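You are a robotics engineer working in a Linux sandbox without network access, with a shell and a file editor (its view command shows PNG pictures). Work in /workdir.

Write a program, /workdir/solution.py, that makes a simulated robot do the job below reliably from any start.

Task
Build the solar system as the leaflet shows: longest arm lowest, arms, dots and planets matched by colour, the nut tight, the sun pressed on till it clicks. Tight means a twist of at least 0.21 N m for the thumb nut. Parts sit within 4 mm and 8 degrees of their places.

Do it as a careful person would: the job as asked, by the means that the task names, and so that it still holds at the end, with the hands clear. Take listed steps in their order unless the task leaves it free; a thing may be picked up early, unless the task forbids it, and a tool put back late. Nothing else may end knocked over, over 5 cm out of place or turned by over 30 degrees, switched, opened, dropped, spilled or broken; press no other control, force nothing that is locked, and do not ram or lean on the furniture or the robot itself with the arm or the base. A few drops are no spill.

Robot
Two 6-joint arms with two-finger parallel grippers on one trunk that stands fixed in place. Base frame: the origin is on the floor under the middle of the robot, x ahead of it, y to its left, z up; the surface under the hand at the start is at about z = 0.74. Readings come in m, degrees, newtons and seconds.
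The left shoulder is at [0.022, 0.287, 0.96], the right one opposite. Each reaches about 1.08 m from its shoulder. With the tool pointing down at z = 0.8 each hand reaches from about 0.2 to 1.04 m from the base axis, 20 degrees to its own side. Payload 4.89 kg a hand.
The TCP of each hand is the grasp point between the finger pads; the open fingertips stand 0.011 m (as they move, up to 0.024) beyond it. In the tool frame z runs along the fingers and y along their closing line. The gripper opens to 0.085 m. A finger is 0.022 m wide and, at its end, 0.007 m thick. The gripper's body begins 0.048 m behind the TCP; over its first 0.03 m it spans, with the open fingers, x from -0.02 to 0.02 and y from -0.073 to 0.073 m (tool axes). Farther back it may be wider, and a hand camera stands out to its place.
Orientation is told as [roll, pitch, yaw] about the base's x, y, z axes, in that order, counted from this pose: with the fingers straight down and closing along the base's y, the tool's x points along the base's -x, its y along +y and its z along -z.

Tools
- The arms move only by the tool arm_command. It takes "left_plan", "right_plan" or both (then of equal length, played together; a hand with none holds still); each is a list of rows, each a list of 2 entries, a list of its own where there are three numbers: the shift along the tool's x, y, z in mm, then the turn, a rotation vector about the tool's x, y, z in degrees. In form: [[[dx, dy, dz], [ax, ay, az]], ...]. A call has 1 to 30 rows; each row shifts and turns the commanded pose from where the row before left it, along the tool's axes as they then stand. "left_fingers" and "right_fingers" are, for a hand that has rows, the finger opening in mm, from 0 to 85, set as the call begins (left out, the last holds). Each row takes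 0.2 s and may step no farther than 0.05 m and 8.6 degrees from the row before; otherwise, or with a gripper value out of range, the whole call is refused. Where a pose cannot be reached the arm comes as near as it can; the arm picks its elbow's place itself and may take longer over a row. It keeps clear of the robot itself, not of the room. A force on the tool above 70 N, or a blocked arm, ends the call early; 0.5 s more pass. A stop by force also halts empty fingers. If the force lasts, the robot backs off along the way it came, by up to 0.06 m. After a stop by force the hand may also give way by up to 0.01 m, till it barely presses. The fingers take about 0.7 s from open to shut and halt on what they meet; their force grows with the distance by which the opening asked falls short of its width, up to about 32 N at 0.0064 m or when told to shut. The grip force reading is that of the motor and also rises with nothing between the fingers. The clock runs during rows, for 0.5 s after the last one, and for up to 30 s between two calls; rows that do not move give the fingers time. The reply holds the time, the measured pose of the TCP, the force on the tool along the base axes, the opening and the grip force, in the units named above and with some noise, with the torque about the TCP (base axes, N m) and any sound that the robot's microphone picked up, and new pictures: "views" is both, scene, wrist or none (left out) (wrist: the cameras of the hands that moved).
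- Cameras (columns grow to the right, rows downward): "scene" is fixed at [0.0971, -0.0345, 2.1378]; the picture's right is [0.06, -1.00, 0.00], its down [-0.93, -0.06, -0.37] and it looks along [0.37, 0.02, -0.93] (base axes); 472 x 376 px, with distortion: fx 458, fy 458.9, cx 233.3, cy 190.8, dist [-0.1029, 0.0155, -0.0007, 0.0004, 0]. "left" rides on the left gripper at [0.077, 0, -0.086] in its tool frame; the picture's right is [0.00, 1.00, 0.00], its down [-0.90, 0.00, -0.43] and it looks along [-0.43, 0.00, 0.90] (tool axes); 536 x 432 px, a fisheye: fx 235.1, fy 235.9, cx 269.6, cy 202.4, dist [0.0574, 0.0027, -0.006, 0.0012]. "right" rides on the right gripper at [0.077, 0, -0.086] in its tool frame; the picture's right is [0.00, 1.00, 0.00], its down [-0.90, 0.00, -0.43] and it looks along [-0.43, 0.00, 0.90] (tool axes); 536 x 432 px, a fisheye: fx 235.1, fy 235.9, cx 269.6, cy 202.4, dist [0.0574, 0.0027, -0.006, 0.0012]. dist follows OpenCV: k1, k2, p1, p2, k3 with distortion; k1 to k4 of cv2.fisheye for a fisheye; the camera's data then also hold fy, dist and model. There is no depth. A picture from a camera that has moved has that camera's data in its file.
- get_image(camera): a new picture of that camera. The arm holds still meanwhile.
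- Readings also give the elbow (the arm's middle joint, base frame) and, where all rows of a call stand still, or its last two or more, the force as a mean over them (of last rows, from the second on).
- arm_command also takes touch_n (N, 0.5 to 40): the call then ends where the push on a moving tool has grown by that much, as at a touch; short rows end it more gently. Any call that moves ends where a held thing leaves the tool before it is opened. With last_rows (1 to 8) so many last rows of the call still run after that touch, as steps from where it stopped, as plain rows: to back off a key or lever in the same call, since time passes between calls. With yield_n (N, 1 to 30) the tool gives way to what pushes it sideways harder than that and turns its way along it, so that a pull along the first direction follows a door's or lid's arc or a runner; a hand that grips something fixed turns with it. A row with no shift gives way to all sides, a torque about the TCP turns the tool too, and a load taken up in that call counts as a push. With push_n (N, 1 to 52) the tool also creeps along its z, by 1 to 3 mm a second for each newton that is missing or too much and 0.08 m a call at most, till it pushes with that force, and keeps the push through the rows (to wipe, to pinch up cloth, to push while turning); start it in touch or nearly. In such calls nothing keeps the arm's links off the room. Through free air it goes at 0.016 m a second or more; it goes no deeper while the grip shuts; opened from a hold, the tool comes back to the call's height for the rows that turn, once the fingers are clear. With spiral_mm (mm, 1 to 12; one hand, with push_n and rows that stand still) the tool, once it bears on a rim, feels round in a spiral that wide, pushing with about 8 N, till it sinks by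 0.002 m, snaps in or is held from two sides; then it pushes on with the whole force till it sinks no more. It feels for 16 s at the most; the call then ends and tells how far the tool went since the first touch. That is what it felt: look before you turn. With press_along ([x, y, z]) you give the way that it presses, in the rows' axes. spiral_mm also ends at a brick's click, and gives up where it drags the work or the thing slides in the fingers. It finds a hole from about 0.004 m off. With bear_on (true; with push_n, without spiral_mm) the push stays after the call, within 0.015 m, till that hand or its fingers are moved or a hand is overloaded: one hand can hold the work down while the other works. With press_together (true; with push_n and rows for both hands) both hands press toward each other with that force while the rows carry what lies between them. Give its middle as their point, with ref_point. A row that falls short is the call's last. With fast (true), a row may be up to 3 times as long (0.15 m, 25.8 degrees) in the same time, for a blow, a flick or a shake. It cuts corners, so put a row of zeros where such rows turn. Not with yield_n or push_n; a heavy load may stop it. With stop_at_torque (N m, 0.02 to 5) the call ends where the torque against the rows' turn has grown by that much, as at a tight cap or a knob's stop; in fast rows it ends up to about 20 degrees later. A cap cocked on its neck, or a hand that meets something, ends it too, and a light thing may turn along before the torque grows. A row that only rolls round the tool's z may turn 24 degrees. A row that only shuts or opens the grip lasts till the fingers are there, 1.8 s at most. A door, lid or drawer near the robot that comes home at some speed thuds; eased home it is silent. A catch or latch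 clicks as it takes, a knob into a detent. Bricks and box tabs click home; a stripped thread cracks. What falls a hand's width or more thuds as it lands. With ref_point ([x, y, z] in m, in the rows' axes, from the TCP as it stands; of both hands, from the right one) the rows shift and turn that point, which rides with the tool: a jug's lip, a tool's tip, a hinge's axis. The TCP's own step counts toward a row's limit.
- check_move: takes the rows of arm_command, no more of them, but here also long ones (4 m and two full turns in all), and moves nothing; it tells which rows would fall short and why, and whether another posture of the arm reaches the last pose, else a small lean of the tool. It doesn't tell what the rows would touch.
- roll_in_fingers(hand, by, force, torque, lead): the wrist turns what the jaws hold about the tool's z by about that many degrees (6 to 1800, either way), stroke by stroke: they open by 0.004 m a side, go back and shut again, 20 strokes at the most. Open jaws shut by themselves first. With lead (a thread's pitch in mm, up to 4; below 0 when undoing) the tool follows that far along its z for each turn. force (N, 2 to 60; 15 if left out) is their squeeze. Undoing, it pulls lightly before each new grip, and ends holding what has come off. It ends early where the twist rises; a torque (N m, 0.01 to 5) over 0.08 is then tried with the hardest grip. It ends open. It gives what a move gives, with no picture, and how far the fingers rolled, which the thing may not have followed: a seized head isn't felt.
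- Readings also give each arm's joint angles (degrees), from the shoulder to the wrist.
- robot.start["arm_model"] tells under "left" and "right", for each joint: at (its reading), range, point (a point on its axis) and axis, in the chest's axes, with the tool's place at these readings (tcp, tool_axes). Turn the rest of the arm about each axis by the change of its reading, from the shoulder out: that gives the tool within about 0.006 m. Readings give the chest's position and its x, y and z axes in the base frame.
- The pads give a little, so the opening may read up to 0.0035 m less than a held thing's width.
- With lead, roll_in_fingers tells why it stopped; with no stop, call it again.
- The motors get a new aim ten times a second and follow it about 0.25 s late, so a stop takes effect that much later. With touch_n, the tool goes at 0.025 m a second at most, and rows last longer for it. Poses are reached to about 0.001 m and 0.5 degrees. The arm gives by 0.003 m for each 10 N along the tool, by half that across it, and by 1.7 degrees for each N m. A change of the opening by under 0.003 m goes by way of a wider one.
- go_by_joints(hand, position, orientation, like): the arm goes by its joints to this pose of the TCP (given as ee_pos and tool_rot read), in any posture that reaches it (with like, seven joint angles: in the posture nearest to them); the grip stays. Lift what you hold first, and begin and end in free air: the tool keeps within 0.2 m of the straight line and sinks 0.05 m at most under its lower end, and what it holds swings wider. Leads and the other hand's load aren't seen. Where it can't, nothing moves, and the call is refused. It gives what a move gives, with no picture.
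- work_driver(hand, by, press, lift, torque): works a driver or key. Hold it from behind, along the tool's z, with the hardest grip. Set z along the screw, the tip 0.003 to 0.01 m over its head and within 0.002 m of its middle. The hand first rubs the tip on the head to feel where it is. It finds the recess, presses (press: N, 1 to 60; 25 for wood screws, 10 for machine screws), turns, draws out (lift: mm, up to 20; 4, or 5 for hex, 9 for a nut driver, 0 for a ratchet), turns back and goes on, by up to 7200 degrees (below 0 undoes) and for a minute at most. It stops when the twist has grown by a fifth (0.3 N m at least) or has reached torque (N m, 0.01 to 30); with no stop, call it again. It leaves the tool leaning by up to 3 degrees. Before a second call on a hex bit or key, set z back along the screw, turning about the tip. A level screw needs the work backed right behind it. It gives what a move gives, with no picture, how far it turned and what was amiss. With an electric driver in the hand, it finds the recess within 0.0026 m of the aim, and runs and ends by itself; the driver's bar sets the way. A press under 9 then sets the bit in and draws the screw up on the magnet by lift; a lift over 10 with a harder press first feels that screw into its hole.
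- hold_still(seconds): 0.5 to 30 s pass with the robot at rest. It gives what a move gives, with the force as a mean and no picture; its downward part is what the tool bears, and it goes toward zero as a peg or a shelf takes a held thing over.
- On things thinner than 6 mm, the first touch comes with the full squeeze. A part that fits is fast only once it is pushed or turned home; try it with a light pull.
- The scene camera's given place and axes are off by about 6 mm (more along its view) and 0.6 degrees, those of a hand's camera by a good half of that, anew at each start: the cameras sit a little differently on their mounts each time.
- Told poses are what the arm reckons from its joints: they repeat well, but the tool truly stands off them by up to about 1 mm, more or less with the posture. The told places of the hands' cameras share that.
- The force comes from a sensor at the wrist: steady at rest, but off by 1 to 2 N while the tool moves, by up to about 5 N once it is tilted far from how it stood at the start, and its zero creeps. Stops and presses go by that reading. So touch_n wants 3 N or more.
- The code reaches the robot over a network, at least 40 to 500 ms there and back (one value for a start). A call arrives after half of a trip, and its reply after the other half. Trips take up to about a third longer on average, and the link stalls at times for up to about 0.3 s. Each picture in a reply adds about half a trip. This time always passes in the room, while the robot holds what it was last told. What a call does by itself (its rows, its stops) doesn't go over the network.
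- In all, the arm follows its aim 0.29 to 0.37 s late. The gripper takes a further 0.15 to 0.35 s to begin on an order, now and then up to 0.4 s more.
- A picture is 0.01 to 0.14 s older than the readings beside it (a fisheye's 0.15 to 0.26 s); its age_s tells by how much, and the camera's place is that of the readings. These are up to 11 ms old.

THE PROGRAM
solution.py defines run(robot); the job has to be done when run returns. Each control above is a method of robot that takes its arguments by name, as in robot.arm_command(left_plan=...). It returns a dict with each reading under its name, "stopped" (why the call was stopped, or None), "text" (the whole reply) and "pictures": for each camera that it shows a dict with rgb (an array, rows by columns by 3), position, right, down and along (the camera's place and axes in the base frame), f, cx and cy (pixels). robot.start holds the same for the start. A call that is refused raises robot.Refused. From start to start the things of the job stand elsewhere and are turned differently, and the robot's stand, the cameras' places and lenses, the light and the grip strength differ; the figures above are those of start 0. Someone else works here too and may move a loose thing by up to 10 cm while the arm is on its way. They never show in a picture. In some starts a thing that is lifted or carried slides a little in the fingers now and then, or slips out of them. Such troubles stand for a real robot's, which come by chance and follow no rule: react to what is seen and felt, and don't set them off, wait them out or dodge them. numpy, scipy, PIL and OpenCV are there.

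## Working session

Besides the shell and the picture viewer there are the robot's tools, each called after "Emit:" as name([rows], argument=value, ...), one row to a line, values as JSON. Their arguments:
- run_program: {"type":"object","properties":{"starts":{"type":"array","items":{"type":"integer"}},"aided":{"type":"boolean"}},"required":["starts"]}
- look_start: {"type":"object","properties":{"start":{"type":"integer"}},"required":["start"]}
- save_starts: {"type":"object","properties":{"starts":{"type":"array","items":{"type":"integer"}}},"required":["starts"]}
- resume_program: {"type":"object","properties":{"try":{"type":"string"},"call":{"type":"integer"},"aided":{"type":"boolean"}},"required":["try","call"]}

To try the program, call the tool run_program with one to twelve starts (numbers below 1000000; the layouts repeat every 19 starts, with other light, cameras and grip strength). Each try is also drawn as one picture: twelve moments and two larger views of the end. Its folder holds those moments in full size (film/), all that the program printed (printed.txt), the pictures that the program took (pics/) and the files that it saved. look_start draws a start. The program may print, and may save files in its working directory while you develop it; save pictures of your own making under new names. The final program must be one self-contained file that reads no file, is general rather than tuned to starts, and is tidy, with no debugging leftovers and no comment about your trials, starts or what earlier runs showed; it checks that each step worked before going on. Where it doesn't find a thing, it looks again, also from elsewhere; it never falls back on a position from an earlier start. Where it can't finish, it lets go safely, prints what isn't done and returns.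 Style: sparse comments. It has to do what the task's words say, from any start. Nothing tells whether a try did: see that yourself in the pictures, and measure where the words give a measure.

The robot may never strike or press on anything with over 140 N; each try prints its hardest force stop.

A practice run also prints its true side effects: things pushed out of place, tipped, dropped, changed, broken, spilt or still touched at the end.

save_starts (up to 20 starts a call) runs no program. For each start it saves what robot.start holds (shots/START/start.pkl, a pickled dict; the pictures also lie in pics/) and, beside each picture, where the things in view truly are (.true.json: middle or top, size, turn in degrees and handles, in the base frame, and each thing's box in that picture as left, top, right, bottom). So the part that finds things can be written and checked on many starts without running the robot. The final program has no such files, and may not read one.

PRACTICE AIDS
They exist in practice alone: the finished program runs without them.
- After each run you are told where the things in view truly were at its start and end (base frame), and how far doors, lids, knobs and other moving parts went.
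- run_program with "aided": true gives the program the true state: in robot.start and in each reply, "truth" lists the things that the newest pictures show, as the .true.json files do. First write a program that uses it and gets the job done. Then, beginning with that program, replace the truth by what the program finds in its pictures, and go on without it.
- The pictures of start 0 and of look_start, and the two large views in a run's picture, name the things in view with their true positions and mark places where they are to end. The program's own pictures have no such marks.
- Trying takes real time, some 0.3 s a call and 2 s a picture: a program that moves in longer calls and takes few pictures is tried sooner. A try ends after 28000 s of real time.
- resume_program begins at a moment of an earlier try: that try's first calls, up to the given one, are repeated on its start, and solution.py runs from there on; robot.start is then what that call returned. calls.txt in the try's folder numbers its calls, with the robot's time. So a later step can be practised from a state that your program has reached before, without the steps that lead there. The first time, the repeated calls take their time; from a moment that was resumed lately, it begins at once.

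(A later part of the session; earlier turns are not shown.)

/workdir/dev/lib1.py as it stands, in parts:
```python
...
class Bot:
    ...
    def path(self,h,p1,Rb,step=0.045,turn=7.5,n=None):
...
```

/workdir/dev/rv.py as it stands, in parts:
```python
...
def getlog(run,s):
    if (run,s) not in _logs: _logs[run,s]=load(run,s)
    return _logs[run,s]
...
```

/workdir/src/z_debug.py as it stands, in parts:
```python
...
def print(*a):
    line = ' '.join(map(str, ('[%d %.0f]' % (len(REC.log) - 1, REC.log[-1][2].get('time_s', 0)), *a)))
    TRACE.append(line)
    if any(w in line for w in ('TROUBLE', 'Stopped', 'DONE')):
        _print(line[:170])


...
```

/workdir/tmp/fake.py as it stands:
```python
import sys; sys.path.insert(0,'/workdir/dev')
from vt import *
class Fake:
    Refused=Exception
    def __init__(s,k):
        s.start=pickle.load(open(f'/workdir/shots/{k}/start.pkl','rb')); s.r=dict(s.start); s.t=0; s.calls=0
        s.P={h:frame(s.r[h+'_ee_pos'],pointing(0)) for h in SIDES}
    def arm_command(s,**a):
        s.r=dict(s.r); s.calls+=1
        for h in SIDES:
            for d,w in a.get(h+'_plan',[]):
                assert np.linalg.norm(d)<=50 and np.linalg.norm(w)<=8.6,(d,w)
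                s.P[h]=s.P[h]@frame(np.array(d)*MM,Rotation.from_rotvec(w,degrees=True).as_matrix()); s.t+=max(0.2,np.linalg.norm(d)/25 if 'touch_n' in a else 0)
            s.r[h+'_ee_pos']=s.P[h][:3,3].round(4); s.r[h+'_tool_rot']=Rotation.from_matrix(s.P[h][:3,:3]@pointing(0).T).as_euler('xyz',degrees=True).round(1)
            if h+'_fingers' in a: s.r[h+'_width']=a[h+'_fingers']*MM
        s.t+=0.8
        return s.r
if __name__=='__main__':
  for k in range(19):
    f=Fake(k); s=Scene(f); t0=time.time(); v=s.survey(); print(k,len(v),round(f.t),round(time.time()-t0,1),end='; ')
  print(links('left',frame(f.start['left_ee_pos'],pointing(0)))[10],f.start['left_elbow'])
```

```bash
cd /workdir && cat src/g_job.py src/z_debug.py; cat dev/rv.py dev/calls.py dev/tr.sh dev/ed.py
```

```text
# ---------------------------------------------------------------- the job

NUT_TORQUE = 0.3
THREAD_PITCH = 1.25


class Job(Planner):
    """The steps of the job. Each of them checks its own result and raises Trouble if it is amiss."""

    def sight(self, thing, views):
        """Whether a thing that is about to be taken is still at its place; if not, it is looked for nearby."""
        before = thing.pose
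        if not self.confirm(thing, views[-1:]) or apart(before, thing.pose)[0] > 0.012:
            print('moved', thing.name, thing.share, apart(before, thing.pose))  #DBG
            thing.pose = None
            self.find(views[-1:], thorough=False)
            return False
        thing.pose = before
        self.confirm(thing, views)
        self.follow_neighbours(views[-2:], thing.position, thing)
        if thing.kind == 'ball':
            hole = find_hole(thing, thing.position, views[-1])
            print('hole from above', hole, round(find_hole.darkness, 2))  #DBG
            if hole is not None:
                thing.pose = aligned(thing.pose, -hole)
        return True

    def pick(self, thing, mounting, grip):
        """Takes a thing up, unless a close look shows that the plan has to be made anew."""
        hand = grip.hand
        self.park(self.other(hand))
        spin = spin_of(hand.side, grip.pose)
        aside = self.viewpoint(hand, thing.beads()[:, :3].mean(0), spin - math.copysign(70, spin), 0.28)
        views = self.look_from(hand, [aside])
        for attempt in range(5):
            if views and not self.sight(thing, views):
                return
            grip = self.plan(thing, mounting, [hand], steady=attempt > 0)
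            if not grip:
                return
            distance, turned = apart(hand.pose, shifted(grip.pose, 0.06 * Z))
            if distance < 0.012 and turned < 8:
                break
            self.go(hand, shifted(grip.pose, 0.06 * Z), grip.opening)
            views.append(hand.look())
        else:
            raise Trouble('%s does not keep its place in the pictures' % thing.name)
        print('pick', thing.name, hand.side, 'mount' if mounting else 'aside', 'cost %.1f tilt %.0f share %.2f' % (grip.cost, angle(grip.pose[:3, 2], -Z) * np.sign(grip.pose[2, 0]), thing.share))  #DBG
        hand.move(shifted(grip.pose, 0.04 * Z), grip.opening)
        if hand.lower(grip.pose, 5, 3 * MM) > 2 * MM:
            raise Trouble('the fingers met something above ' + thing.name)
        hand.grip(0)
        if not -(10 if thing.name == 'saturn' else 4) * MM < hand.width - grip.width < 2.5 * MM:
            raise Trouble('the fingers shut to %.0f mm on %s' % (hand.width / MM, thing.name))
        hand.take(thing)
        hand.rise(0.05)
        self.follow_hold(hand, hand.look())

    def follow_hold(self, hand, view):
        """Finds how the held thing sits in the fingers: it can slide and turn only between the flat pads."""
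        thing, closing = hand.held, view.tool[:3, 1]
        pinched = carry(hand.hold, thing.waist) if hand.width > 0.6 * thing.girth else 15 * MM * Z
        start, pivot = view.tool @ shifted(hand.hold, -pinched[1] * Y), carry(view.tool, pinched)
        sight = unit(pivot - view.eye)

        def about(axis):
            return np.r_[cross(np.radians(axis), start[:3, 3] - pivot) / MM, axis]

        across, centring, depth = (np.r_[v, 0, 0, 0] for v in (0.7 * cross(sight, closing), 0.35 * closing, sight))
        spin, droop = about(0.5 * start[:3, 2] * (thing.kind == 'arm')), about(8 * closing * bool(thing.bodies or thing.rims))
        pose, share = fit(thing, start, [view], np.array([across, centring, spin]), rough=True)
        slid, slid_share = fit(thing, start, [view], np.array([4 * across, centring, 5 * spin, droop, depth]), rough=True)
        print(' hold', thing.name, '%.2f/%.2f' % (share, slid_share), *[(f(p) @ view.tool[:3, :3]) for p in (pose, slid) for f in (lambda p: (p - start)[:3, 3] / MM, lambda p: rotvec(p[:3, :3] @ start[:3, :3].T))][:4 if slid_share > share + 0.17 else 2], 'SLID' * bool(slid_share > share + 0.17))  #DBG
        # One picture says little about depth and lean, so they are changed only on clear evidence.
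        if slid_share > share + 0.17:
            pose, share, hand.inspected = slid, slid_share, False
        if share < 0.35:
            raise Trouble('%s is not seen in the fingers' % thing.name)
        hand.hold = inverse(view.tool) @ pose

    def inspect(self, hand):
        """Shows a held ball to the other hand's camera to find its hole."""
        ball, other, sign = hand.held, self.other(hand), SIDES[hand.side]
        place = np.array([0.52, 0.0, 1.03])
        for yaw, pitch in ((70, 75), (70, 20), (70, -20), (-110, -20), (-110, 20)):
            rotation = pointing(yaw * sign, pitch)
            self.go(hand, frame(place - rotation @ hand.hold[:3, 3], rotation))
            self.go(other, looking_at(place, pointing(60 * sign, -70), 0.19), 0.085)
            view = other.look()
            ball.axis_known = False
            pose, share = locate(ball, hand.pose @ hand.hold, [view], carry_beads(hand.pose, finger_beads(hand.width)), 1.5)
            hole = find_hole(ball, pose[:3, 3], view)
            print(' inspect %.2f dark %.2f' % (share, find_hole.darkness), (pose - hand.pose @ hand.hold)[:3, 3] / MM, None if hole is None else hole @ hand.pose[:3, :3])  #DBG
            if hole is not None:
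                break
        else:
            hole = hand.pose[:3, 1]
        axis = -hole @ hand.pose[:3, :3]
        if angle(axis, hand.hold[:3, 2]) > 9:
            hand.hold = aligned(hand.hold, axis)
        ball.axis_known = hand.inspected = True
        self.park(other)

    def put_aside(self, hand):
        thing = hand.held
        self.park(self.other(hand))
        for attempt in range(3):
            place = self.placing(hand, thing, hand.hold, hand.width, self.free_places(hand), self.beads(), attempt > 0)
            if not place:
                raise Trouble('no free place for ' + thing.name)
            above = shifted(place.pose, 0.09 * Z)
            moved = apart(hand.pose, above)[0]
            self.go(hand, above)
            if attempt and moved < 0.05:
                break
            view = hand.look()
            self.follow_hold(hand, view)
            self.follow_neighbours([view], place.pose[:3, 3])
        print('aside', thing.name, place.pose[:3, 3], 'cost %.1f tilt %.0f' % (place.cost, angle((place.pose @ hand.hold)[:3, 2], Z)))  #DBG
        hand.lower(shifted(place.pose, 0.015 * Z), 4)
        hand.lower(shifted(place.pose, -0.5 * MM * Z), 4, 2 * MM)
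        hand.release(place.opening)
        thing.pose = settled(thing, thing.pose)
        hand.rise(0.06)

    def follow_support(self, part, views):
        """Brings the base up to date, and the arm or planet that is to carry a part."""
        if views[-1].shows(dot_places(self.base.pose)).sum() > 4:
            if self.follow_base(views[-1:]) > 3 * MM:
                del views[:-1]
            self.follow_base(views)
        if self.support(part) is not self.base:
            self.seated(self.support(part), views, 0.55)

    def line_up(self, hand):
        """Brings the held part to just above its support, by sight. Returns how to place it, if that can be done."""
        part, views = hand.held, []
        self.park(self.other(hand))
        for clearance in (0.05, 0.016, 0.016, 0.016, 0.016):
            place = self.mounting(hand, part, hand.hold, hand.width, self.beads(), bool(views))
            if not place:
                return None
            above = shifted(place.pose, (self.entry(part) + clearance) * Z)
            distance, turned = apart(hand.pose, above)
            if len(views) > 1 and distance < 3 * MM and turned < 4:
                hand.move(shifted(place.pose, (self.entry(part) + 5 * MM) * Z))
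                return place
            self.go(hand, above)
            views.append(hand.look())
            self.follow_hold(hand, views[-1])
            self.follow_support(part, views)
        raise Trouble('%s cannot be lined up' % part.name)

    def slide_arm_down(self, hand, pose):
        entry = self.entry(hand.held)
        if hand.lower(shifted(pose, (entry - 0.016) * Z), 4, 1.5 * MM) > 8 * MM:
            raise Trouble('%s does not go onto the post' % hand.held.name)
        for twist in (0, 0, 2.5, -5, 7.5, -10):
            if twist:
                hand.move(hand.pose @ hand.hold @ frame(2 * MM * Z, turn(Z, twist)) @ inverse(hand.hold))
            left = hand.slide(pose[2, 3] - 2 * MM, 13, 2 * MM, 3) - 2 * MM
            print(' down', twist, 'left %.1f' % (left / MM), hand.force, (hand.pose - pose)[:2, 3] / MM, rotvec(hand.pose[:3, :3] @ pose[:3, :3].T))  #DBG
            if left < 3 * MM:
                return
        raise Trouble('%s does not go down the post' % hand.held.name)

    def lower_onto(self, hand, pose):
        """Lowers a planet onto its pin, or the ring onto Saturn, feeling round for the way in."""
        entry = self.entry(hand.held)
        for offset in np.vstack([np.zeros(3), circle(2.5 * MM, 0, count=5)]):
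            target = shifted(pose, offset - 1.5 * MM * Z)
            if offset.any():
                hand.rise(5 * MM)
                hand.move(shifted(target, (entry + 6 * MM) * Z))
            left = hand.lower(target, 3.5, MM) - 1.5 * MM
            print(' down', offset / MM, 'left %.1f' % (left / MM), hand.force)  #DBG
            for _ in range(2):
                if MM < left < entry - MM:
                    left = hand.slide(target[2, 3], 6, MM, 1.5) - 1.5 * MM
            if left < 3 * MM:
                return
        raise Trouble('%s does not go on' % hand.held.name)

    def screw_nut_down(self, hand, pose):
        left = hand.lower(pose, 4, 1.5 * MM)
        print(' nut left %.1f' % (left / MM), hand.force)  #DBG
        if left > 0.02:
            raise Trouble('the nut does not go onto the post')
        for _ in range(6):
            hand.roll(1800, NUT_TORQUE, THREAD_PITCH)
            print(' roll', hand.reply.get('fingers rolled'), hand.stopped, hand.heard, (hand.pose - pose)[:3, 3] / MM)  #DBG
            if 'torque asked for' in hand.stopped:
                return
        raise Trouble('the nut does not get tight')

    def press_sun_on(self, hand, pose):
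        hand.heard = ''
        left = hand.lower(pose, 3.5, MM)
        print(' sun left %.1f' % (left / MM), hand.force, hand.heard)  #DBG
        for options in ({'push_n': 10}, {'push_n': 16, 'spiral_mm': 3}):
            if not hand.heard:
                hand.play([hand.pose] * 8, **options)
                print(' push', (hand.pose - pose)[:3, 3] / MM, hand.force, hand.heard, hand.stopped)  #DBG
        if not hand.heard:
            raise Trouble('the sun does not click')

    def seated(self, part, views, least=0.4):
        """Whether the pictures show a part at its place in the model; its pose is brought up to date."""
        goal = self.goal(part)
        freedom = loose(0.3, 0.5, 0.3, 2) if part.kind == 'arm' else loose(1, 1, 3 * bool(part.bodies or part.rims))
        pose, share = fit(part, goal, views, freedom, self.beads(part), rough=True)
        print(' seated', part.name, '%.2f' % share, (pose - goal)[:3, 3] / MM, rotvec(goal[:3, :3].T @ pose[:3, :3]))  #DBG
        distance, turned = apart(pose, goal)
        if share < least or distance > 3.5 * MM or turned > 8:
            return False
        part.pose = pose
        return True

    def check_model(self):
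        """Looks at the model from three sides. Returns the mounted parts that are not seen at their places."""
        centre = self.base.position + 0.1 * Z
        hand = min(self.hands, key=lambda hand: np.linalg.norm(shoulder(hand.side) - centre))
        self.park(self.other(hand))
        views = self.look_from(hand, [self.viewpoint(hand, centre, spin, 0.3) for spin in (-135, -45, 45, 135)])
        self.follow_base(views)
        return [part for part in self.parts if part.mounted and not self.seated(part, views)]

    def mount(self, hand):
        part = hand.held
        place = self.line_up(hand)
        if not place:
            return self.put_aside(hand)
        print('mount', part.name, 'cost %.1f tilt %.0f' % (place.cost, angle(place.pose[:3, 2], -Z) * np.sign(place.pose[2, 0])))  #DBG
        special = {'nut': self.screw_nut_down, 'sun': self.press_sun_on}
        special.get(part.name, self.slide_arm_down if part.kind == 'arm' else self.lower_onto)(hand, place.pose)
        hand.release(place.opening)
        part.pose, part.mounted = self.goal(part), True
        hand.rise(self.entry(part) + 0.05)
        if (part.kind == 'nut' or not self.seated(part, [hand.look()])) and part in self.check_model():
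            part.pose, part.mounted = None, False
            raise Trouble('%s is not seen at its place' % part.name)

    def advance(self, part):
        """One step towards having a part mounted."""
        hand = next((hand for hand in self.hands if hand.held), None)
        if hand is None:
            if part.pose is None:
                raise Trouble('%s is not in sight' % part.name)
            self.pick(*self.next_grip(part))
        elif hand.held is not part or hand.failures > 1 or self.in_the_way(part):
            self.put_aside(hand)
        elif part.kind == 'ball' and not hand.inspected:
            self.inspect(hand)
        else:
            self.mount(hand)

    def recover(self):
        """Lifts the hands clear and finds out how things stand."""
        for hand in self.hands:
            hand.back_off(CARRY_HEIGHT + 0.04)
        self.look_again()

    def build(self):
        self.first_look()
        steps = collections.Counter()
        while True:
            part = next((part for part in self.parts if not part.mounted), None)
            if part is None:
                break
            steps[part] += 1
            if steps[part] > 24:
                raise Trouble('too many tries with ' + part.name)
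            try:
                self.advance(part)
            except Trouble as trouble:
                print('TROUBLE', trouble)  #DBG
                steps[part] += 3
                self.recover()
        print('DONE; amiss:', [part.name for part in self.check_model()])  #DBG
        for hand in self.hands:
            self.park(hand)


def run(robot):
    job = Job(robot)
    globals()['JOB'] = job  #DBG
    try:
        job.build()
    except Trouble as trouble:
        print('Stopped: %s. Not done: %s.' % (trouble, ', '.join(p.name for p in job.parts if not p.mounted)))
import pickle as _pickle, traceback as _tb
np.set_printoptions(suppress=True, precision=2, linewidth=170)


class _Recorder:
    def __init__(self, robot):
        self.robot, self.start, self.Refused = robot, robot.start, robot.Refused
        self.log = []
        self.note('start', {}, robot.start)

    def note(self, name, args, reply):
        r = {k: v for k, v in reply.items() if k != 'pictures'}
        r['pictures'] = {c: {k: v for k, v in p.items() if k != 'rgb'} for c, p in (reply.get('pictures') or {}).items()}
        job = globals().get('JOB')
        state = None
        if job:
            state = dict(poses={n: (None if t.pose is None else t.pose.copy(), t.mounted, t.axis_known) for n, t in job.things.items()},
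                         hands={h.side: (h.camera.mount, list(h.camera.casts), h.held and h.held.name, h.hold) for h in job.hands}, dots=job.dots, area=job.area)
        self.log.append((name, args, r, state))

    def __getattr__(self, name):
        def call(**args):
            reply = getattr(self.robot, name)(**args)
            self.note(name, args, reply)
            return reply
        return call


_print = print
REC = None


TRACE = []


def print(*a):
    line = ' '.join(map(str, ('[%d %.0f]' % (len(REC.log) - 1, REC.log[-1][2].get('time_s', 0)), *a)))
    TRACE.append(line)
    if any(w in line for w in ('TROUBLE', 'Stopped', 'DONE')):
        _print(line[:170])


def _wrap(inner):
    def run(robot):
        global REC
        REC = _Recorder(robot)
        try:
            inner(REC)
        except Exception:
            _print(_tb.format_exc()[-1500:])
        open('trace.txt', 'w').write('\n'.join(TRACE) + '\n')
        _pickle.dump(REC.log, open('log.pkl', 'wb'))
    return run


if 'run' in globals():
    run = _wrap(run)
"""Replay helper: state and views at a call of a run."""
import sys; sys.path.insert(0,'/workdir/dev')
from vt import *
import sol
class R: pass
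_logs={}
def getlog(run,s):
    if (run,s) not in _logs: _logs[run,s]=load(run,s)
    return _logs[run,s]
def job_at(run,s,i,after=False):
    """The job's state just before call i's reply is used (after: once it has been)."""
    log=getlog(run,s); r=R(); r.start=log[i][2]; r.Refused=Exception; j=Job(r); st=log[min(i+after,len(log)-1)][3]
    for n,(p,m,a) in st['poses'].items():
        t=j.things[n]; t.pose,t.mounted,t.axis_known=p,m,a
    for h in j.hands:
        h.camera.mount,h.camera.casts,held,h.hold=st['hands'][h.side][:4]; h.held=held and j.things[held]
    j.dots=st['dots']; j.area=st.get('area'); j.run=run,s
    return j
def view_at(j,i):
    run,s=j.run; log=getlog(run,s); v=views_of(run,s,log,{h.side:h.camera for h in j.hands},[i])[0]
    _,_,held,hold=log[i][3]['hands'][v.side][:4]
    if held: v.held=j.things[held]; v.load=v.held.beads(v.tool@hold)
    v.hand=[h for h in j.hands if h.side==v.side][0]
    return v
def looks(run,s,a=1,b=10**6):
    return [i for i,e in enumerate(getlog(run,s)) if e[2]['pictures'] and a<=i<=b]
def show(j,v,sc=1.5,size=280,at=None,only=None):
    items=[(t,t.pose) for t in j.things.values() if t.pose is not None and t not in [h.held for h in j.hands]]
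    items+=[(h.held,(v.tool if h is v.hand else h.pose)@h.hold) for h in j.hands if h.held]
    c=v.project(at) if at is not None else np.array([268,216.]); x0,y0=(c-size/2).astype(int)
    im=cv2.warpAffine(v.rgb[...,::-1],np.array([[sc,0,-x0*sc],[0,sc,-y0*sc]],float),(int(size*sc),)*2,flags=cv2.INTER_CUBIC)
    for t,pose in items:
        if only is not None and t.name not in only: continue
        P,n=edge_points(t,pose,v,j.beads(t))
        for u in v.project(P): cv2.circle(im,tuple(np.round((u-[x0,y0])*sc).astype(int)),0,(0,255,0),1)
    im=im[::-1,::-1].copy(); cv2.putText(im,'%s:%d'%(j.run[1],v.i),(3,12),0,0.4,(255,255,0),1)
    return im
if __name__=='__main__':
    run,cols,sc,size=int(sys.argv[1]),int(sys.argv[2]),float(sys.argv[3]),int(sys.argv[4]); ims=[]
    for a in sys.argv[5:]:
        s,i,*n=a.split(':'); s=int(s); i=looks(run,s,1,int(i))[-1]; j=job_at(run,s,i,True); v=view_at(j,i); at=None
        if n:
            t=j.things[n[0].replace('_',' ')]; h=[h for h in j.hands if h.held is t]
            p=h[0].pose@h[0].hold if h else t.pose if t.pose is not None else job_at(run,s,i).things[t.name].pose
            at=p[:3,3]
        ims.append(show(j,v,sc,size,at,[] if len(n)>1 else None))
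    sheet(ims,cols)
import sys; sys.path.insert(0,'/workdir/dev')
from rv import *
run,s,a,b=map(int,sys.argv[1:5]); log=getlog(run,s)
for i in range(a,min(b+1,len(log))):
    n,ar,r,_=log[i]; h=ar.get('hand') or ('left' if 'left_plan' in ar else 'right')
    tr=[(t['centre'],t['yaw'],t['tilt']) for t in r.get('truth') or [] if len(sys.argv)>5 and sys.argv[5] in t['name']]
    print(i,'%.0f'%r['time_s'],h[0],len(ar.get(h+'_plan',[])),{k:(round(v,1) if isinstance(v,float) else v) for k,v in ar.items() if 'plan' not in k} or '',r[h+'_ee_pos'],r[h+'_wrist_force'],'w',r[h+'_width'],r[h+'_gripper_force'],(r.get('stopped') or '')[:40],r.get('heard') or '',*tr)
#!/bin/bash
# run start from to
awk -F'[][ ]' -v a=$3 -v b=$4 '$2>=a && $2<=b' /workdir/runs/$(printf %03d $1)_start$2/trace.txt | cut -c1-${5:-170}
def sub(f,a,b,n=1):
    import glob
    p=glob.glob('/workdir/src/%s_*.py'%f)[0]; s=open(p).read()
    assert s.count(a)>=1,(f,a)
    assert n==0 or s.count(a)==n,(f,a,s.count(a))
    open(p,'w').write(s.replace(a,b))
def between(f,a,b,new):
    import glob
    p=glob.glob('/workdir/src/%s_*.py'%f)[0]; s=open(p).read()
    i=s.index(a); k=s.index(b,i+1) if b else len(s)
    open(p,'w').write(s[:i]+new+s[k:])
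```

```bash
cd /workdir && dev/tr.sh 11 18 175 290 200; echo ------; dev/tr.sh 11 13 470 560 200
```

```text
[180 465] pick blue arm right mount cost 1.6 tilt 35 share 0.89
[185 475]  hold blue arm 0.76/0.80 [0.55 0.44 0.45] [ 0.25  0.   -0.36] 
[188 485]  hold blue arm 0.74/0.77 [-0.01  0.63 -0.01] [-0.97 -0.    1.37] 
[190 488]  hold blue arm 0.77/0.76 [0.02 0.57 0.01] [-0.03 -0.    0.04] 
[191 490] mount blue arm cost 0.8 tilt 35
[193 499]   slide 9.62574267390892 [540.5 -14.2] [0.0, 35.1, 158.9] [-0.1  1.4 -0.1] 
[194 501]   slide 2.425742673908826 [540.7 -14.1] [-0.1, 35.4, 158.8] [-0.6  0.5  4.5] 
[194 501]  down 0 left 0.4 [-0.6  0.5  4.5] [ 1.55 -0.47] [ 0.19 -0.18 -0.29]
[197 506]  seated blue arm 0.82 [ 0.94 -0.2  -0.05] [-0.25  0.22  0.33]
[201 520] pick white arm right mount cost 1.0 tilt 25 share 0.89
[206 529] TROUBLE white arm slipped out of the fingers
[238 593] pick nut right aside cost 0.3 tilt -0 share 0.87
[243 603]  hold nut 0.85/0.84 [-0.42  0.32 -0.31] [0. 0. 0.] 
[245 609]  hold nut 0.89/0.89 [0.01 0.37 0.01] [0. 0. 0.] 
[245 609] aside nut [0.61 0.21 0.77] cost 1.6 tilt 0
[253 632] pick grey arm right aside cost 0.3 tilt 25 share 0.86
[258 643]  hold grey arm 0.74/0.79 [-0.18  0.52 -0.14] [ 0.17  0.   -0.37] 
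[260 650]  hold grey arm 0.80/0.80 [0.01 0.47 0.01] [ 0.1   0.   -0.22] 
[261 652] aside grey arm [0.51 0.33 0.77] cost 2.1 tilt 0
[268 672] hole from above None 0.01
[270 677] hole from above None 0.02
[270 677] pick sun right aside cost 0.2 tilt -0 share 1.00
[275 688]  hold sun 0.98/0.98 [-0.1   0.36 -0.08] [0. 0. 0.] 
[277 693]  hold sun 0.99/0.98 [0.1  0.36 0.08] [0. 0. 0.] 
[279 698]  hold sun 0.88/0.88 [-0.08  0.39 -0.07] [0. 0. 0.] 
[279 698] aside sun [ 0.53 -0.24  0.77] cost 2.5 tilt 0
[285 713] hole from above None 0.01
[287 719] hole from above None 0.01
[287 719] pick sun right aside cost 0.3 tilt -0 share 1.00
------
[473 1513]  hold saturn 0.97/0.98 [-0.18  0.2  -0.14] [0. 0. 0.] 
[476 1524]  inspect 0.95 dark 0.42 [-0.75  1.42 -0.01] [ 0.01 -0.03  1.  ]
[479 1535]  hold saturn 0.96/0.97 [0.05 0.17 0.04] [0. 0. 0.] 
[479 1535]  seated yellow arm 0.89 [-0.01 -0.15 -0.05] [ 0.26 -0.04  0.26]
[481 1538]  hold saturn 0.93/0.93 [-0.04  0.29 -0.04] [0. 0. 0.] 
[481 1538]  seated yellow arm 0.85 [ 0.1  -0.25 -0.01] [ 0.35 -0.07  0.25]
[482 1540] mount saturn cost 0.4 tilt 1
[483 1545]  down [0. 0. 0.] left -0.1 [ 0.8 -0.2 -0.5]
[486 1550]  seated saturn 0.87 [-0.59 -0.3  -0.2 ] [-2.14 -1.64 -0.01]
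[488 1557] hole from above None 0.06
[490 1566] hole from above None 0.05
[490 1566] pick jupiter left mount cost 2.1 tilt 20 share 0.98
[492 1572] TROUBLE the fingers met something above jupiter
[522 1644] hole from above None 0.08
[524 1653] hole from above None 0.05
[524 1653] pick jupiter left mount cost 2.6 tilt 20 share 1.00
[526 1660] TROUBLE the fingers met something above jupiter
[556 1734] hole from above None 0.05
[558 1743] hole from above None 0.06
[558 1743] pick jupiter left mount cost 2.5 tilt 20 share 0.99
[560 1750] TROUBLE the fingers met something above jupiter
```

```bash
cd /workdir && cat dev/vt.py; cat tmp/dry.py; ls runs/011_start18 runs/011_start18/film | head -40; du -sh runs; df -h /workdir | tail -1
```

```text
import sys,pickle,time; sys.path.insert(0,'/workdir/dev')
from sol import *
np.set_printoptions(suppress=True,precision=2,linewidth=170)
def draw(v,items,sc=3,size=110,at=None):
    c=v.project(items[0][1][:3,3] if at is None else at); x0,y0=(c-size/2).astype(int)
    im=cv2.warpAffine(v.rgb[...,::-1],np.array([[sc,0,-x0*sc],[0,sc,-y0*sc]],float),(int(size*sc),)*2,flags=cv2.INTER_CUBIC)
    for t,pose in items:
        P,n=edge_points(t,pose,v,NOTHING)
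        for u in v.project(P): cv2.circle(im,tuple(np.round((u-[x0,y0])*sc).astype(int)),0,(0,255,0),1)
    return im[::-1,::-1].copy()
def sheet(ims,cols,f='/workdir/tmp/a.png'):
    ims=list(ims)
    while len(ims)%cols: ims.append(ims[0]*0)
    cv2.imwrite(f,np.vstack([np.hstack(ims[i:i+cols]) for i in range(0,len(ims),cols)]))
def truepose(t):
    n=t['name']; c=np.array(t['centre']); R=turn(Z,t['yaw'])
    if 'planet arm' in n:
        k=n.split()[0]; c=c-R[:,0]*(t['size'][0]/2-0.015); c[2]=t['foot_top_z'][0]; return k+' arm',frame(c,R)
    if 'base' in n: c[2]=TABLE; return 'base',frame(c,R)
    n=n.split()[-1]
    if n in BALLS: c[2]-=(BALLS[n][1]-BALLS[n][2])/2000*math.cos(math.radians(t['tilt']))
    return n,frame(c,R)
import glob,os
def rundir(run,s):
    return f'/workdir/runs/{int(run):03d}_start{s}'
def load(run,s):
    return pickle.load(open(rundir(run,s)+'/log.pkl','rb'))
def picture(run,s,log,i,h):
    files=sorted(glob.glob(rundir(run,s)+f'/pics/*_{h}.png'),key=lambda f:int(os.path.basename(f).split('_')[0]))
    return dict(log[i][2]['pictures'][h],rgb=cv2.imread(files[sum(h in e[2]['pictures'] for e in log[:i])])[...,::-1])
def views_of(run,s,log,cams,idx=None):
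    V=[]
    for i in (range(1,len(log)) if idx is None else idx):
        r=log[i][2]
        for h in r['pictures']:
            v=View(cams[h],picture(run,s,log,i,h),r[h+'_ee_pos'],min(0.085,r[h+'_width'])); v.i=i; v.side=h; V.append(v)
    return V
def truth_at(log,i):
    T={}
    for e in log[:i+1]:
        for t in e[2].get('truth') or []:
            n,P=truepose(t); T[n]=(P,t['tilt'])
    return T
import sys; sys.path.insert(0,'/workdir/dev'); sys.path.insert(0,'/workdir/tmp')
from fake import *
import sol
L=pickle.load(open('/workdir/tmp/L.pkl','rb'))
OUT=[]
def pr(*a):
    s=' '.join(map(str,a))
    if not s.startswith(' '): OUT.append(s.replace(' arm','').replace('cost ','').replace('tilt ','').replace(' share 1.00','').replace('mount ','').replace('right','R').replace('left','L'))
sol.print=pr
class Dry(Job):
    def first_look(s):
        P,s.dots=L[s.k]
        for n,p in P.items(): s.things[n].pose=p.copy(); s.things[n].share=1
        sp=s.beads(s.things['leaflet'])[:,:2]; s.area=sp.min(0),sp.max(0)
        rnd=np.random.default_rng(s.k)
        s.true={n:unit(rnd.standard_normal(3)) for n in rnd.choice(list(BALLS),NT,replace=False)}
    def look_again(s): pass
    def sight(s,t,v): s.target=t; return True
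    def follow_hold(s,h,v): pass
    def follow_support(s,*a): pass
    def follow_neighbours(s,*a): pass
    def seated(s,*a): return True
    def check_model(s,*a): return []
    def screw_nut_down(s,h,p): h.lower(p,4)
    press_sun_on=screw_nut_down
    def pick(s,t,m,g):
        g.hand.want=g.width; Job.pick(s,t,m,g)
    def inspect(s,h):
        b=h.held
        if b.name in s.true:
            a=s.true.pop(b.name); h.hold=h.hold@frame((0,0,0),swing(Z,b.pose[:3,:3].T@a)); pr('(tilted %.0f)'%angle(a,Z))
        def fh(ball,c,v):
            d=-(h.pose@h.hold)[:3,2]; e=carry(s.other(h).pose,CAMERA[:3,3])
            return d if angle(d,e-c)<55 else None
        fh.darkness=0; sol.find_hole=fh
        Job.inspect(s,h)
sol.locate=lambda t,p,*a:(p,1)
Hand.look=lambda h:(h.play([h.pose]),setattr(h.robot,'pics',h.robot.pics+1))
def grip(h,w): h.play([h.pose]*2,w or h.want)
Hand.grip=grip
NT=int(sys.argv[1])
for k in map(int,sys.argv[2:]):
    f=Fake(k); f.pics=0; j=Dry(f); j.k=k; t0=time.time(); OUT.clear()
    try: j.build()
    except Trouble as t: pr('FAILED',t)
    print(k,'sim %.0f cpu %.0f calls %d pics %d'%(f.t,time.time()-t0,f.calls,f.pics),'; '.join(o for o in OUT if os.environ.get('V') or any(w in o for w in ('TROUBLE','FAILED','aside','tilted'))))
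runs/011_start18:
calls.txt
film
film.png
log.pkl
pics
printed.txt
solution.py
trace.txt

runs/011_start18/film:
00_0s.png
01_40s.png
02_67s.png
03_107s.png
04_159s.png
05_233s.png
06_293s.png
07_406s.png
08_512s.png
09_705s.png
10_826s.png
11_946s.png
1.1G	runs
/dev/vda        252G  2.7G   79G   4% /
```

```bash
cd /workdir && python3 dev/calls.py 11 13 488 494 jupiter; python3 dev/calls.py 11 13 524 527 jupiter;  python3 dev/rv.py 11 3 1.2 400 13:488 13:490 13:524; dev/tr.sh 11 18 290 400 110 | grep -v "hold\|hole"
```

```text
488 1557 l 1 {'views': 'wrist'} [0.65, 0.0699, 0.9278] [0.0, -0.2, -0.5] w 0.0851 0.0   ([0.662, 0.028, 0.761], -85.0, 0)
489 1565 l 25 {'left_fingers': 56.0} [0.6571, 0.0252, 0.834] [-1.8, -1.1, -0.3] w 0.0559 0.0   ([0.662, 0.028, 0.761], -85.0, 0)
490 1566 l 1 {'views': 'wrist'} [0.6571, 0.0252, 0.8341] [-1.6, -1.0, -0.5] w 0.0559 0.0   ([0.662, 0.028, 0.761], -85.0, 0)
491 1568 l 3 {'left_fingers': 56.0} [0.6576, 0.0245, 0.8145] [-1.9, -1.5, -0.4] w 0.0559 0.1   ([0.662, 0.028, 0.761], -85.0, 0)
492 1572 l 14 {'touch_n': 5} [0.6595, 0.025, 0.778] [-1.2, -1.9, -0.5] w 0.0564 0.0   ([0.662, 0.028, 0.761], -85.0, 0)
493 1574 l 2 {'left_fingers': 64.4} [0.6593, 0.0252, 0.7778] [-1.5, -1.3, -0.4] w 0.0644 0.0   ([0.662, 0.028, 0.761], -85.0, 0)
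494 1577 l 8  [0.6587, 0.0258, 0.9762] [-1.5, -1.1, -0.6] w 0.0644 0.0   ([0.662, 0.028, 0.761], -85.0, 0)
524 1653 l 1 {'views': 'wrist'} [0.657, 0.0254, 0.8343] [-1.2, -1.8, -0.3] w 0.0564 0.0   ([0.662, 0.028, 0.761], -85.0, 0)
525 1656 l 3 {'left_fingers': 56.0} [0.6581, 0.0253, 0.8141] [-0.8, -1.3, -1.0] w 0.0564 0.1   ([0.662, 0.028, 0.761], -85.0, 0)
526 1660 l 14 {'touch_n': 5} [0.6583, 0.0247, 0.7778] [-1.9, -1.7, -0.5] w 0.0564 0.0   ([0.662, 0.028, 0.761], -85.0, 0)
527 1662 l 2 {'left_fingers': 64.4} [0.6582, 0.0247, 0.7776] [-1.2, -1.5, -0.5] w 0.0644 0.1   ([0.662, 0.028, 0.761], -85.0, 0)
[294 732] aside sun [ 0.53 -0.24  0.77] cost 2.5 tilt 0
[302 753] pick sun right aside cost 0.3 tilt -0 share 1.00
[309 766] aside sun [ 0.53 -0.24  0.77] cost 2.5 tilt 0
[317 786] pick sun right aside cost 0.3 tilt -0 share 0.98
[324 800] aside sun [ 0.53 -0.24  0.77] cost 2.5 tilt 1
[332 820] pick sun right aside cost 0.3 tilt -0 share 0.99
[339 834] aside sun [ 0.53 -0.24  0.77] cost 2.5 tilt 0
[347 855] pick sun right aside cost 0.3 tilt -0 share 0.96
[354 868] aside sun [ 0.53 -0.24  0.77] cost 2.5 tilt 1
[362 889] pick sun right aside cost 0.3 tilt -0 share 1.00
[369 902] aside sun [ 0.53 -0.24  0.78] cost 2.5 tilt 1
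[377 922] pick sun right aside cost 0.3 tilt -0 share 1.00
[384 936] aside sun [ 0.53 -0.24  0.77] cost 2.5 tilt 0
[388 946] Stopped: too many tries with white arm. Not done: white arm, grey arm, nut, mars, earth, venus, merc
```

View /workdir/tmp/a.png

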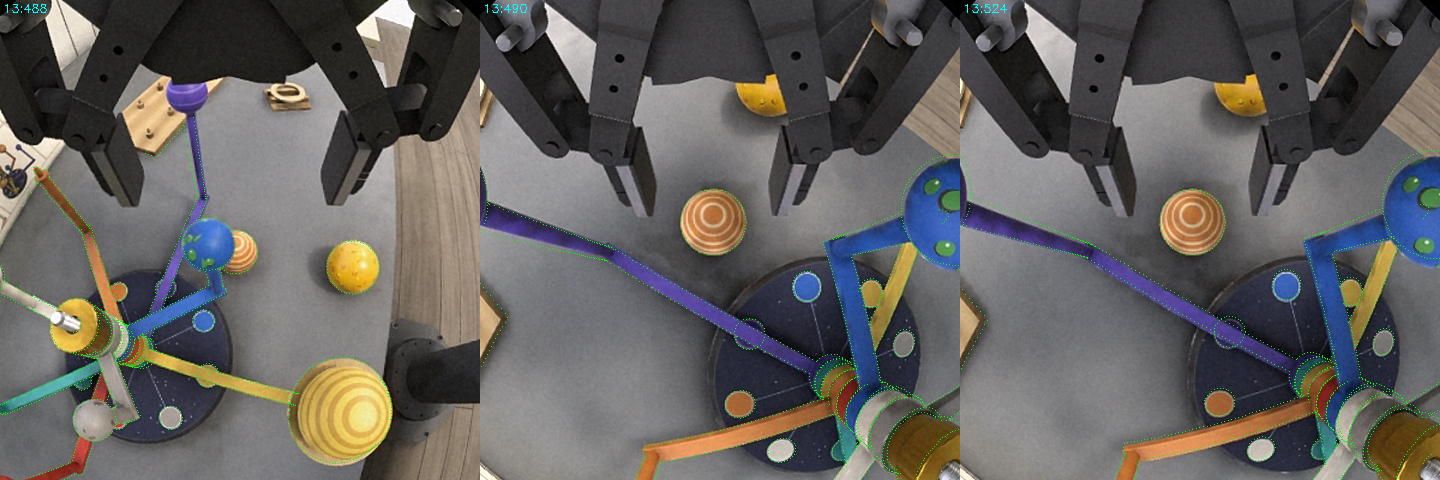

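```bash
cd /workdir && python3 - <<'E'
import sys; sys.path.insert(0,'dev')
from rv import *
log=getlog(11,13)
for i in (491,492,526):
    print(log[i][1]); print(log[i][2]['text'][:900]); print()
# all distinct non-reading text lines over the runs
import re,collections
C=collections.Counter()
for s in (2,3,4,7,13,14,16,18):
    for e in getlog(11,s)[1:]:
        for l in e[2]['text'].split('\n'):
            k=re.sub(r'-?\d+\.?\d*','#',l)[:230]
            if not k.startswith(('truth','[')): C[k]+=1
for k,v in C.most_common(60): print(v,k)
E
```

```text
{'left_plan': [[[-4.8241, 0.2981, 15.1967], [0.0278, -0.0813, -0.0763]], [[-1.1084, 0.069, 3.5084], [0.0064, -0.0187, -0.0176]], [[0.0, 0.0, 0.0], [0.0, -0.0, -0.0]]], 'left_fingers': 55.99999999999999}
time_s: 1568.4
left_ee_pos: [0.6576, 0.0245, 0.8145]
left_tool_rot: [0.0, 20.1, -150.1]
left_wrist_force: [-1.9, -1.5, -0.4]
left_ft_torque: [0.19, -0.28, 0.03]
left_width: 0.0559
left_gripper_force: 0.1
left_joint angles: [28.4, 40.8, 0.0, 90.5, 142.2, 107.0, -123.3]
left_elbow: [0.301, 0.2822, 1.2819]
right_ee_pos: [0.4193, -0.499, 1.0793]
right_tool_rot: [0.0, -0.2, -0.1]
right_wrist_force: [-0.6, 0.2, 0.1]
right_ft_torque: [-0.05, -0.06, 0.01]
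right_width: 0.0849
right_gripper_force: 0.1
right_joint angles: [-33.8, -20.4, 0.0, 115.9, 95.6, 89.9, -33.7]
right_elbow: [-0.0589, -0.332, 1.358]
left joints allow a turn about the tool's z of: [50.0, -290.0]
chest position: [0.0, -0.0001, 0.96]
chest axes: [[1.0, 0.0, 0.0], [0.0, 1.0, 0.0], [0.0, 0.0, 1.0]]

{'left_plan': [[[-0.2613, -0.4892, 2.9472], [0.0343, -0.1, -0.0939]], [[-0.9773, 0.0, 2.6852], [0.0, 0.0, 0.0]], [[-0.9773, 0.0, 2.6852], [0.0, 0.0, 0.0]], [[-0.9773, 0.0, 2.6852], [0.0, 0.0, 0.0]], [[-0.9773, 0.0, 2.6852], [0.0, 0.0, 0.0]], [[-0.9773, 0.0, 2.6852], [0.0, 0.0, 0.0]], [[-0.9773, 0.0, 2.6852], [0.0, 0.0, 0.0]], [[-0.9773, 0.0, 2.6852], [0.0, 0.0, 0.0]], [[-0.9773, 0.0, 2.6852], [0.0, 0.0, 0.0]], [[-0.9773, 0.0, 2.6852], [0.0, 0.0, 0.0]], [[-0.9773, 0.0, 2.6852], [0.0, 0.0, 0.0]], [[-0.9773, 0.0, 2.6852], [0.0, 0.0, 0.0]], [[-0.9773, 0.0, 2.6852], [0.0, 0.0, 0.0]], [[-0.9773, 0.0, 2.6852], [0.0, 0.0, 0.0]]], 'touch_n': 5}
time_s: 1572.3
left_ee_pos: [0.6595, 0.025, 0.778]
left_tool_rot: [0.4, 20.3, -149.9]
left_wrist_force: [-1.2, -1.9, -0.5]
left_ft_torque: [0.25, -0.18, 0.04]
left_width: 0.0564
left_gripper_force: 0.0
left_joint angles: [28.3, 44.3, 0.0, 91.1, 146.7, 107.0, -123.4]
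left_elbow: [0.318, 0.273, 1.2638]
right_ee_pos: [0.4189, -0.4993, 1.0792]
right_tool_rot: [0.0, -0.2, -0.1]
right_wrist_force: [-0.1, 0.5, 0.0]
right_ft_torque: [-0.08, 0.02, 0.01]
right_width: 0.0849
right_gripper_force: 0.0
right_joint angles: [-33.8, -20.4, 0.0, 115.9, 95.6, 89.9, -33.7]
right_elbow: [-0.0589, -0.332, 1.358]
left joints allow a turn about the tool's z of: [50.0, -290.0]
the left forearm leant on something, up to 24 N
chest position: [-0.0004, -0.0002, 0.96]
chest axes: [[1.0, 0.0, 0.0005], [0.0, 1.0, 0.0001], [-0.0005, -0.0001, 1.0]]

{'left_plan': [[[-1.2653, 0.0246, 2.5793], [0.0656, -0.2001, 0.0937]], [[-0.9773, 0.0, 2.6852], [0.0, 0.0, 0.0]], [[-0.9773, 0.0, 2.6852], [0.0, 0.0, 0.0]], [[-0.9773, 0.0, 2.6852], [0.0, 0.0, 0.0]], [[-0.9773, 0.0, 2.6852], [0.0, 0.0, 0.0]], [[-0.9773, 0.0, 2.6852], [0.0, 0.0, 0.0]], [[-0.9773, 0.0, 2.6852], [0.0, 0.0, 0.0]], [[-0.9773, 0.0, 2.6852], [0.0, 0.0, 0.0]], [[-0.9773, 0.0, 2.6852], [0.0, 0.0, 0.0]], [[-0.9773, 0.0, 2.6852], [0.0, 0.0, 0.0]], [[-0.9773, 0.0, 2.6852], [0.0, 0.0, 0.0]], [[-0.9773, 0.0, 2.6852], [0.0, 0.0, 0.0]], [[-0.9773, 0.0, 2.6852], [0.0, 0.0, 0.0]], [[-0.9773, 0.0, 2.6852], [0.0, 0.0, 0.0]]], 'touch_n': 5}
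time_s: 1660.2
left_ee_pos: [0.6583, 0.0247, 0.7778]
left_tool_rot: [0.4, 20.4, -149.8]
left_wrist_force: [-1.9, -1.7, -0.5]
left_ft_torque: [0.23, -0.26, 0.03]
left_width: 0.0564
left_gripper_force: 0.0
left_joint angles: [28.4, 44.3, 0.0, 91.2, 146.8, 107.1, -123.2]
left_elbow: [0.318, 0.273, 1.2639]
right_ee_pos: [0.4189, -0.5003, 1.0789]
right_tool_rot: [0.2, -0.4, 0.2]
right_wrist_force: [-0.4, 0.0, -0.7]
right_ft_torque: [-0.01, -0.02, 0.0]
right_width: 0.0849
right_gripper_force: 0.1
right_joint angles: [-34.1, -20.5, 0.0, 116.0, 95.7, 89.6, -34.4]
right_elbow: [-0.0591, -0.3312, 1.3581]
left joints allow a turn about the tool's z of: [50.0, -290.0]
the left forearm leant on something, up to 25 N
chest position: [-0.0005, -0.0001, 0.96]
chest axes: [[1.0, 0.0, 0.0006], [0.0, 1.0, 0.0], [-0.0006, 0.0, 1.0]]

4015 time_s: #
4015 left_ee_pos: [#, #, #]
4015 left_tool_rot: [#, #, #]
4015 left_wrist_force: [#, #, #]
4015 left_ft_torque: [#, #, #]
4015 left_width: #
4015 left_gripper_force: #
4015 left_joint angles: [#, #, #, #, #, #, #]
4015 left_elbow: [#, #, #]
4015 right_ee_pos: [#, #, #]
4015 right_tool_rot: [#, #, #]
4015 right_wrist_force: [#, #, #]
4015 right_ft_torque: [#, #, #]
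4015 right_width: #
4015 right_gripper_force: #
4015 right_joint angles: [#, #, #, #, #, #, #]
4015 right_elbow: [#, #, #]
4015 chest position: [#, #, #]
4015 chest axes: [[#, #, #], [#, #, #], [#, #, #]]
2080 left joints allow a turn about the tool's z of: [#, #]
1913 right joints allow a turn about the tool's z of: [#, #]
1670 left_mean force: [#, #, #]
1670 right_mean force: [#, #, #]
35 stopped in row # (right hand): the force on the tool changed by as much as was asked; the commanded pose now lies on the row's line, as far along as the tool got
22 fingers rolled: #
22 strokes: #
18 the left forearm leant on something, up to # N
11 stopped in row # (left hand): the force on the tool changed by as much as was asked; the commanded pose now lies on the row's line, as far along as the tool got
5 stopped: the twist at the wrist rose to the torque asked for
5 stopped: the jaws are shut, and hold nothing
4 heard: snap
3 stopped in row # (left hand): the held thing left the tool; the commanded pose is now the measured one
2 heard: thud
2 stopped in row # (right hand): the held thing left the tool; the commanded pose is now the measured one
1 stopped: the grip shut on nothing
```

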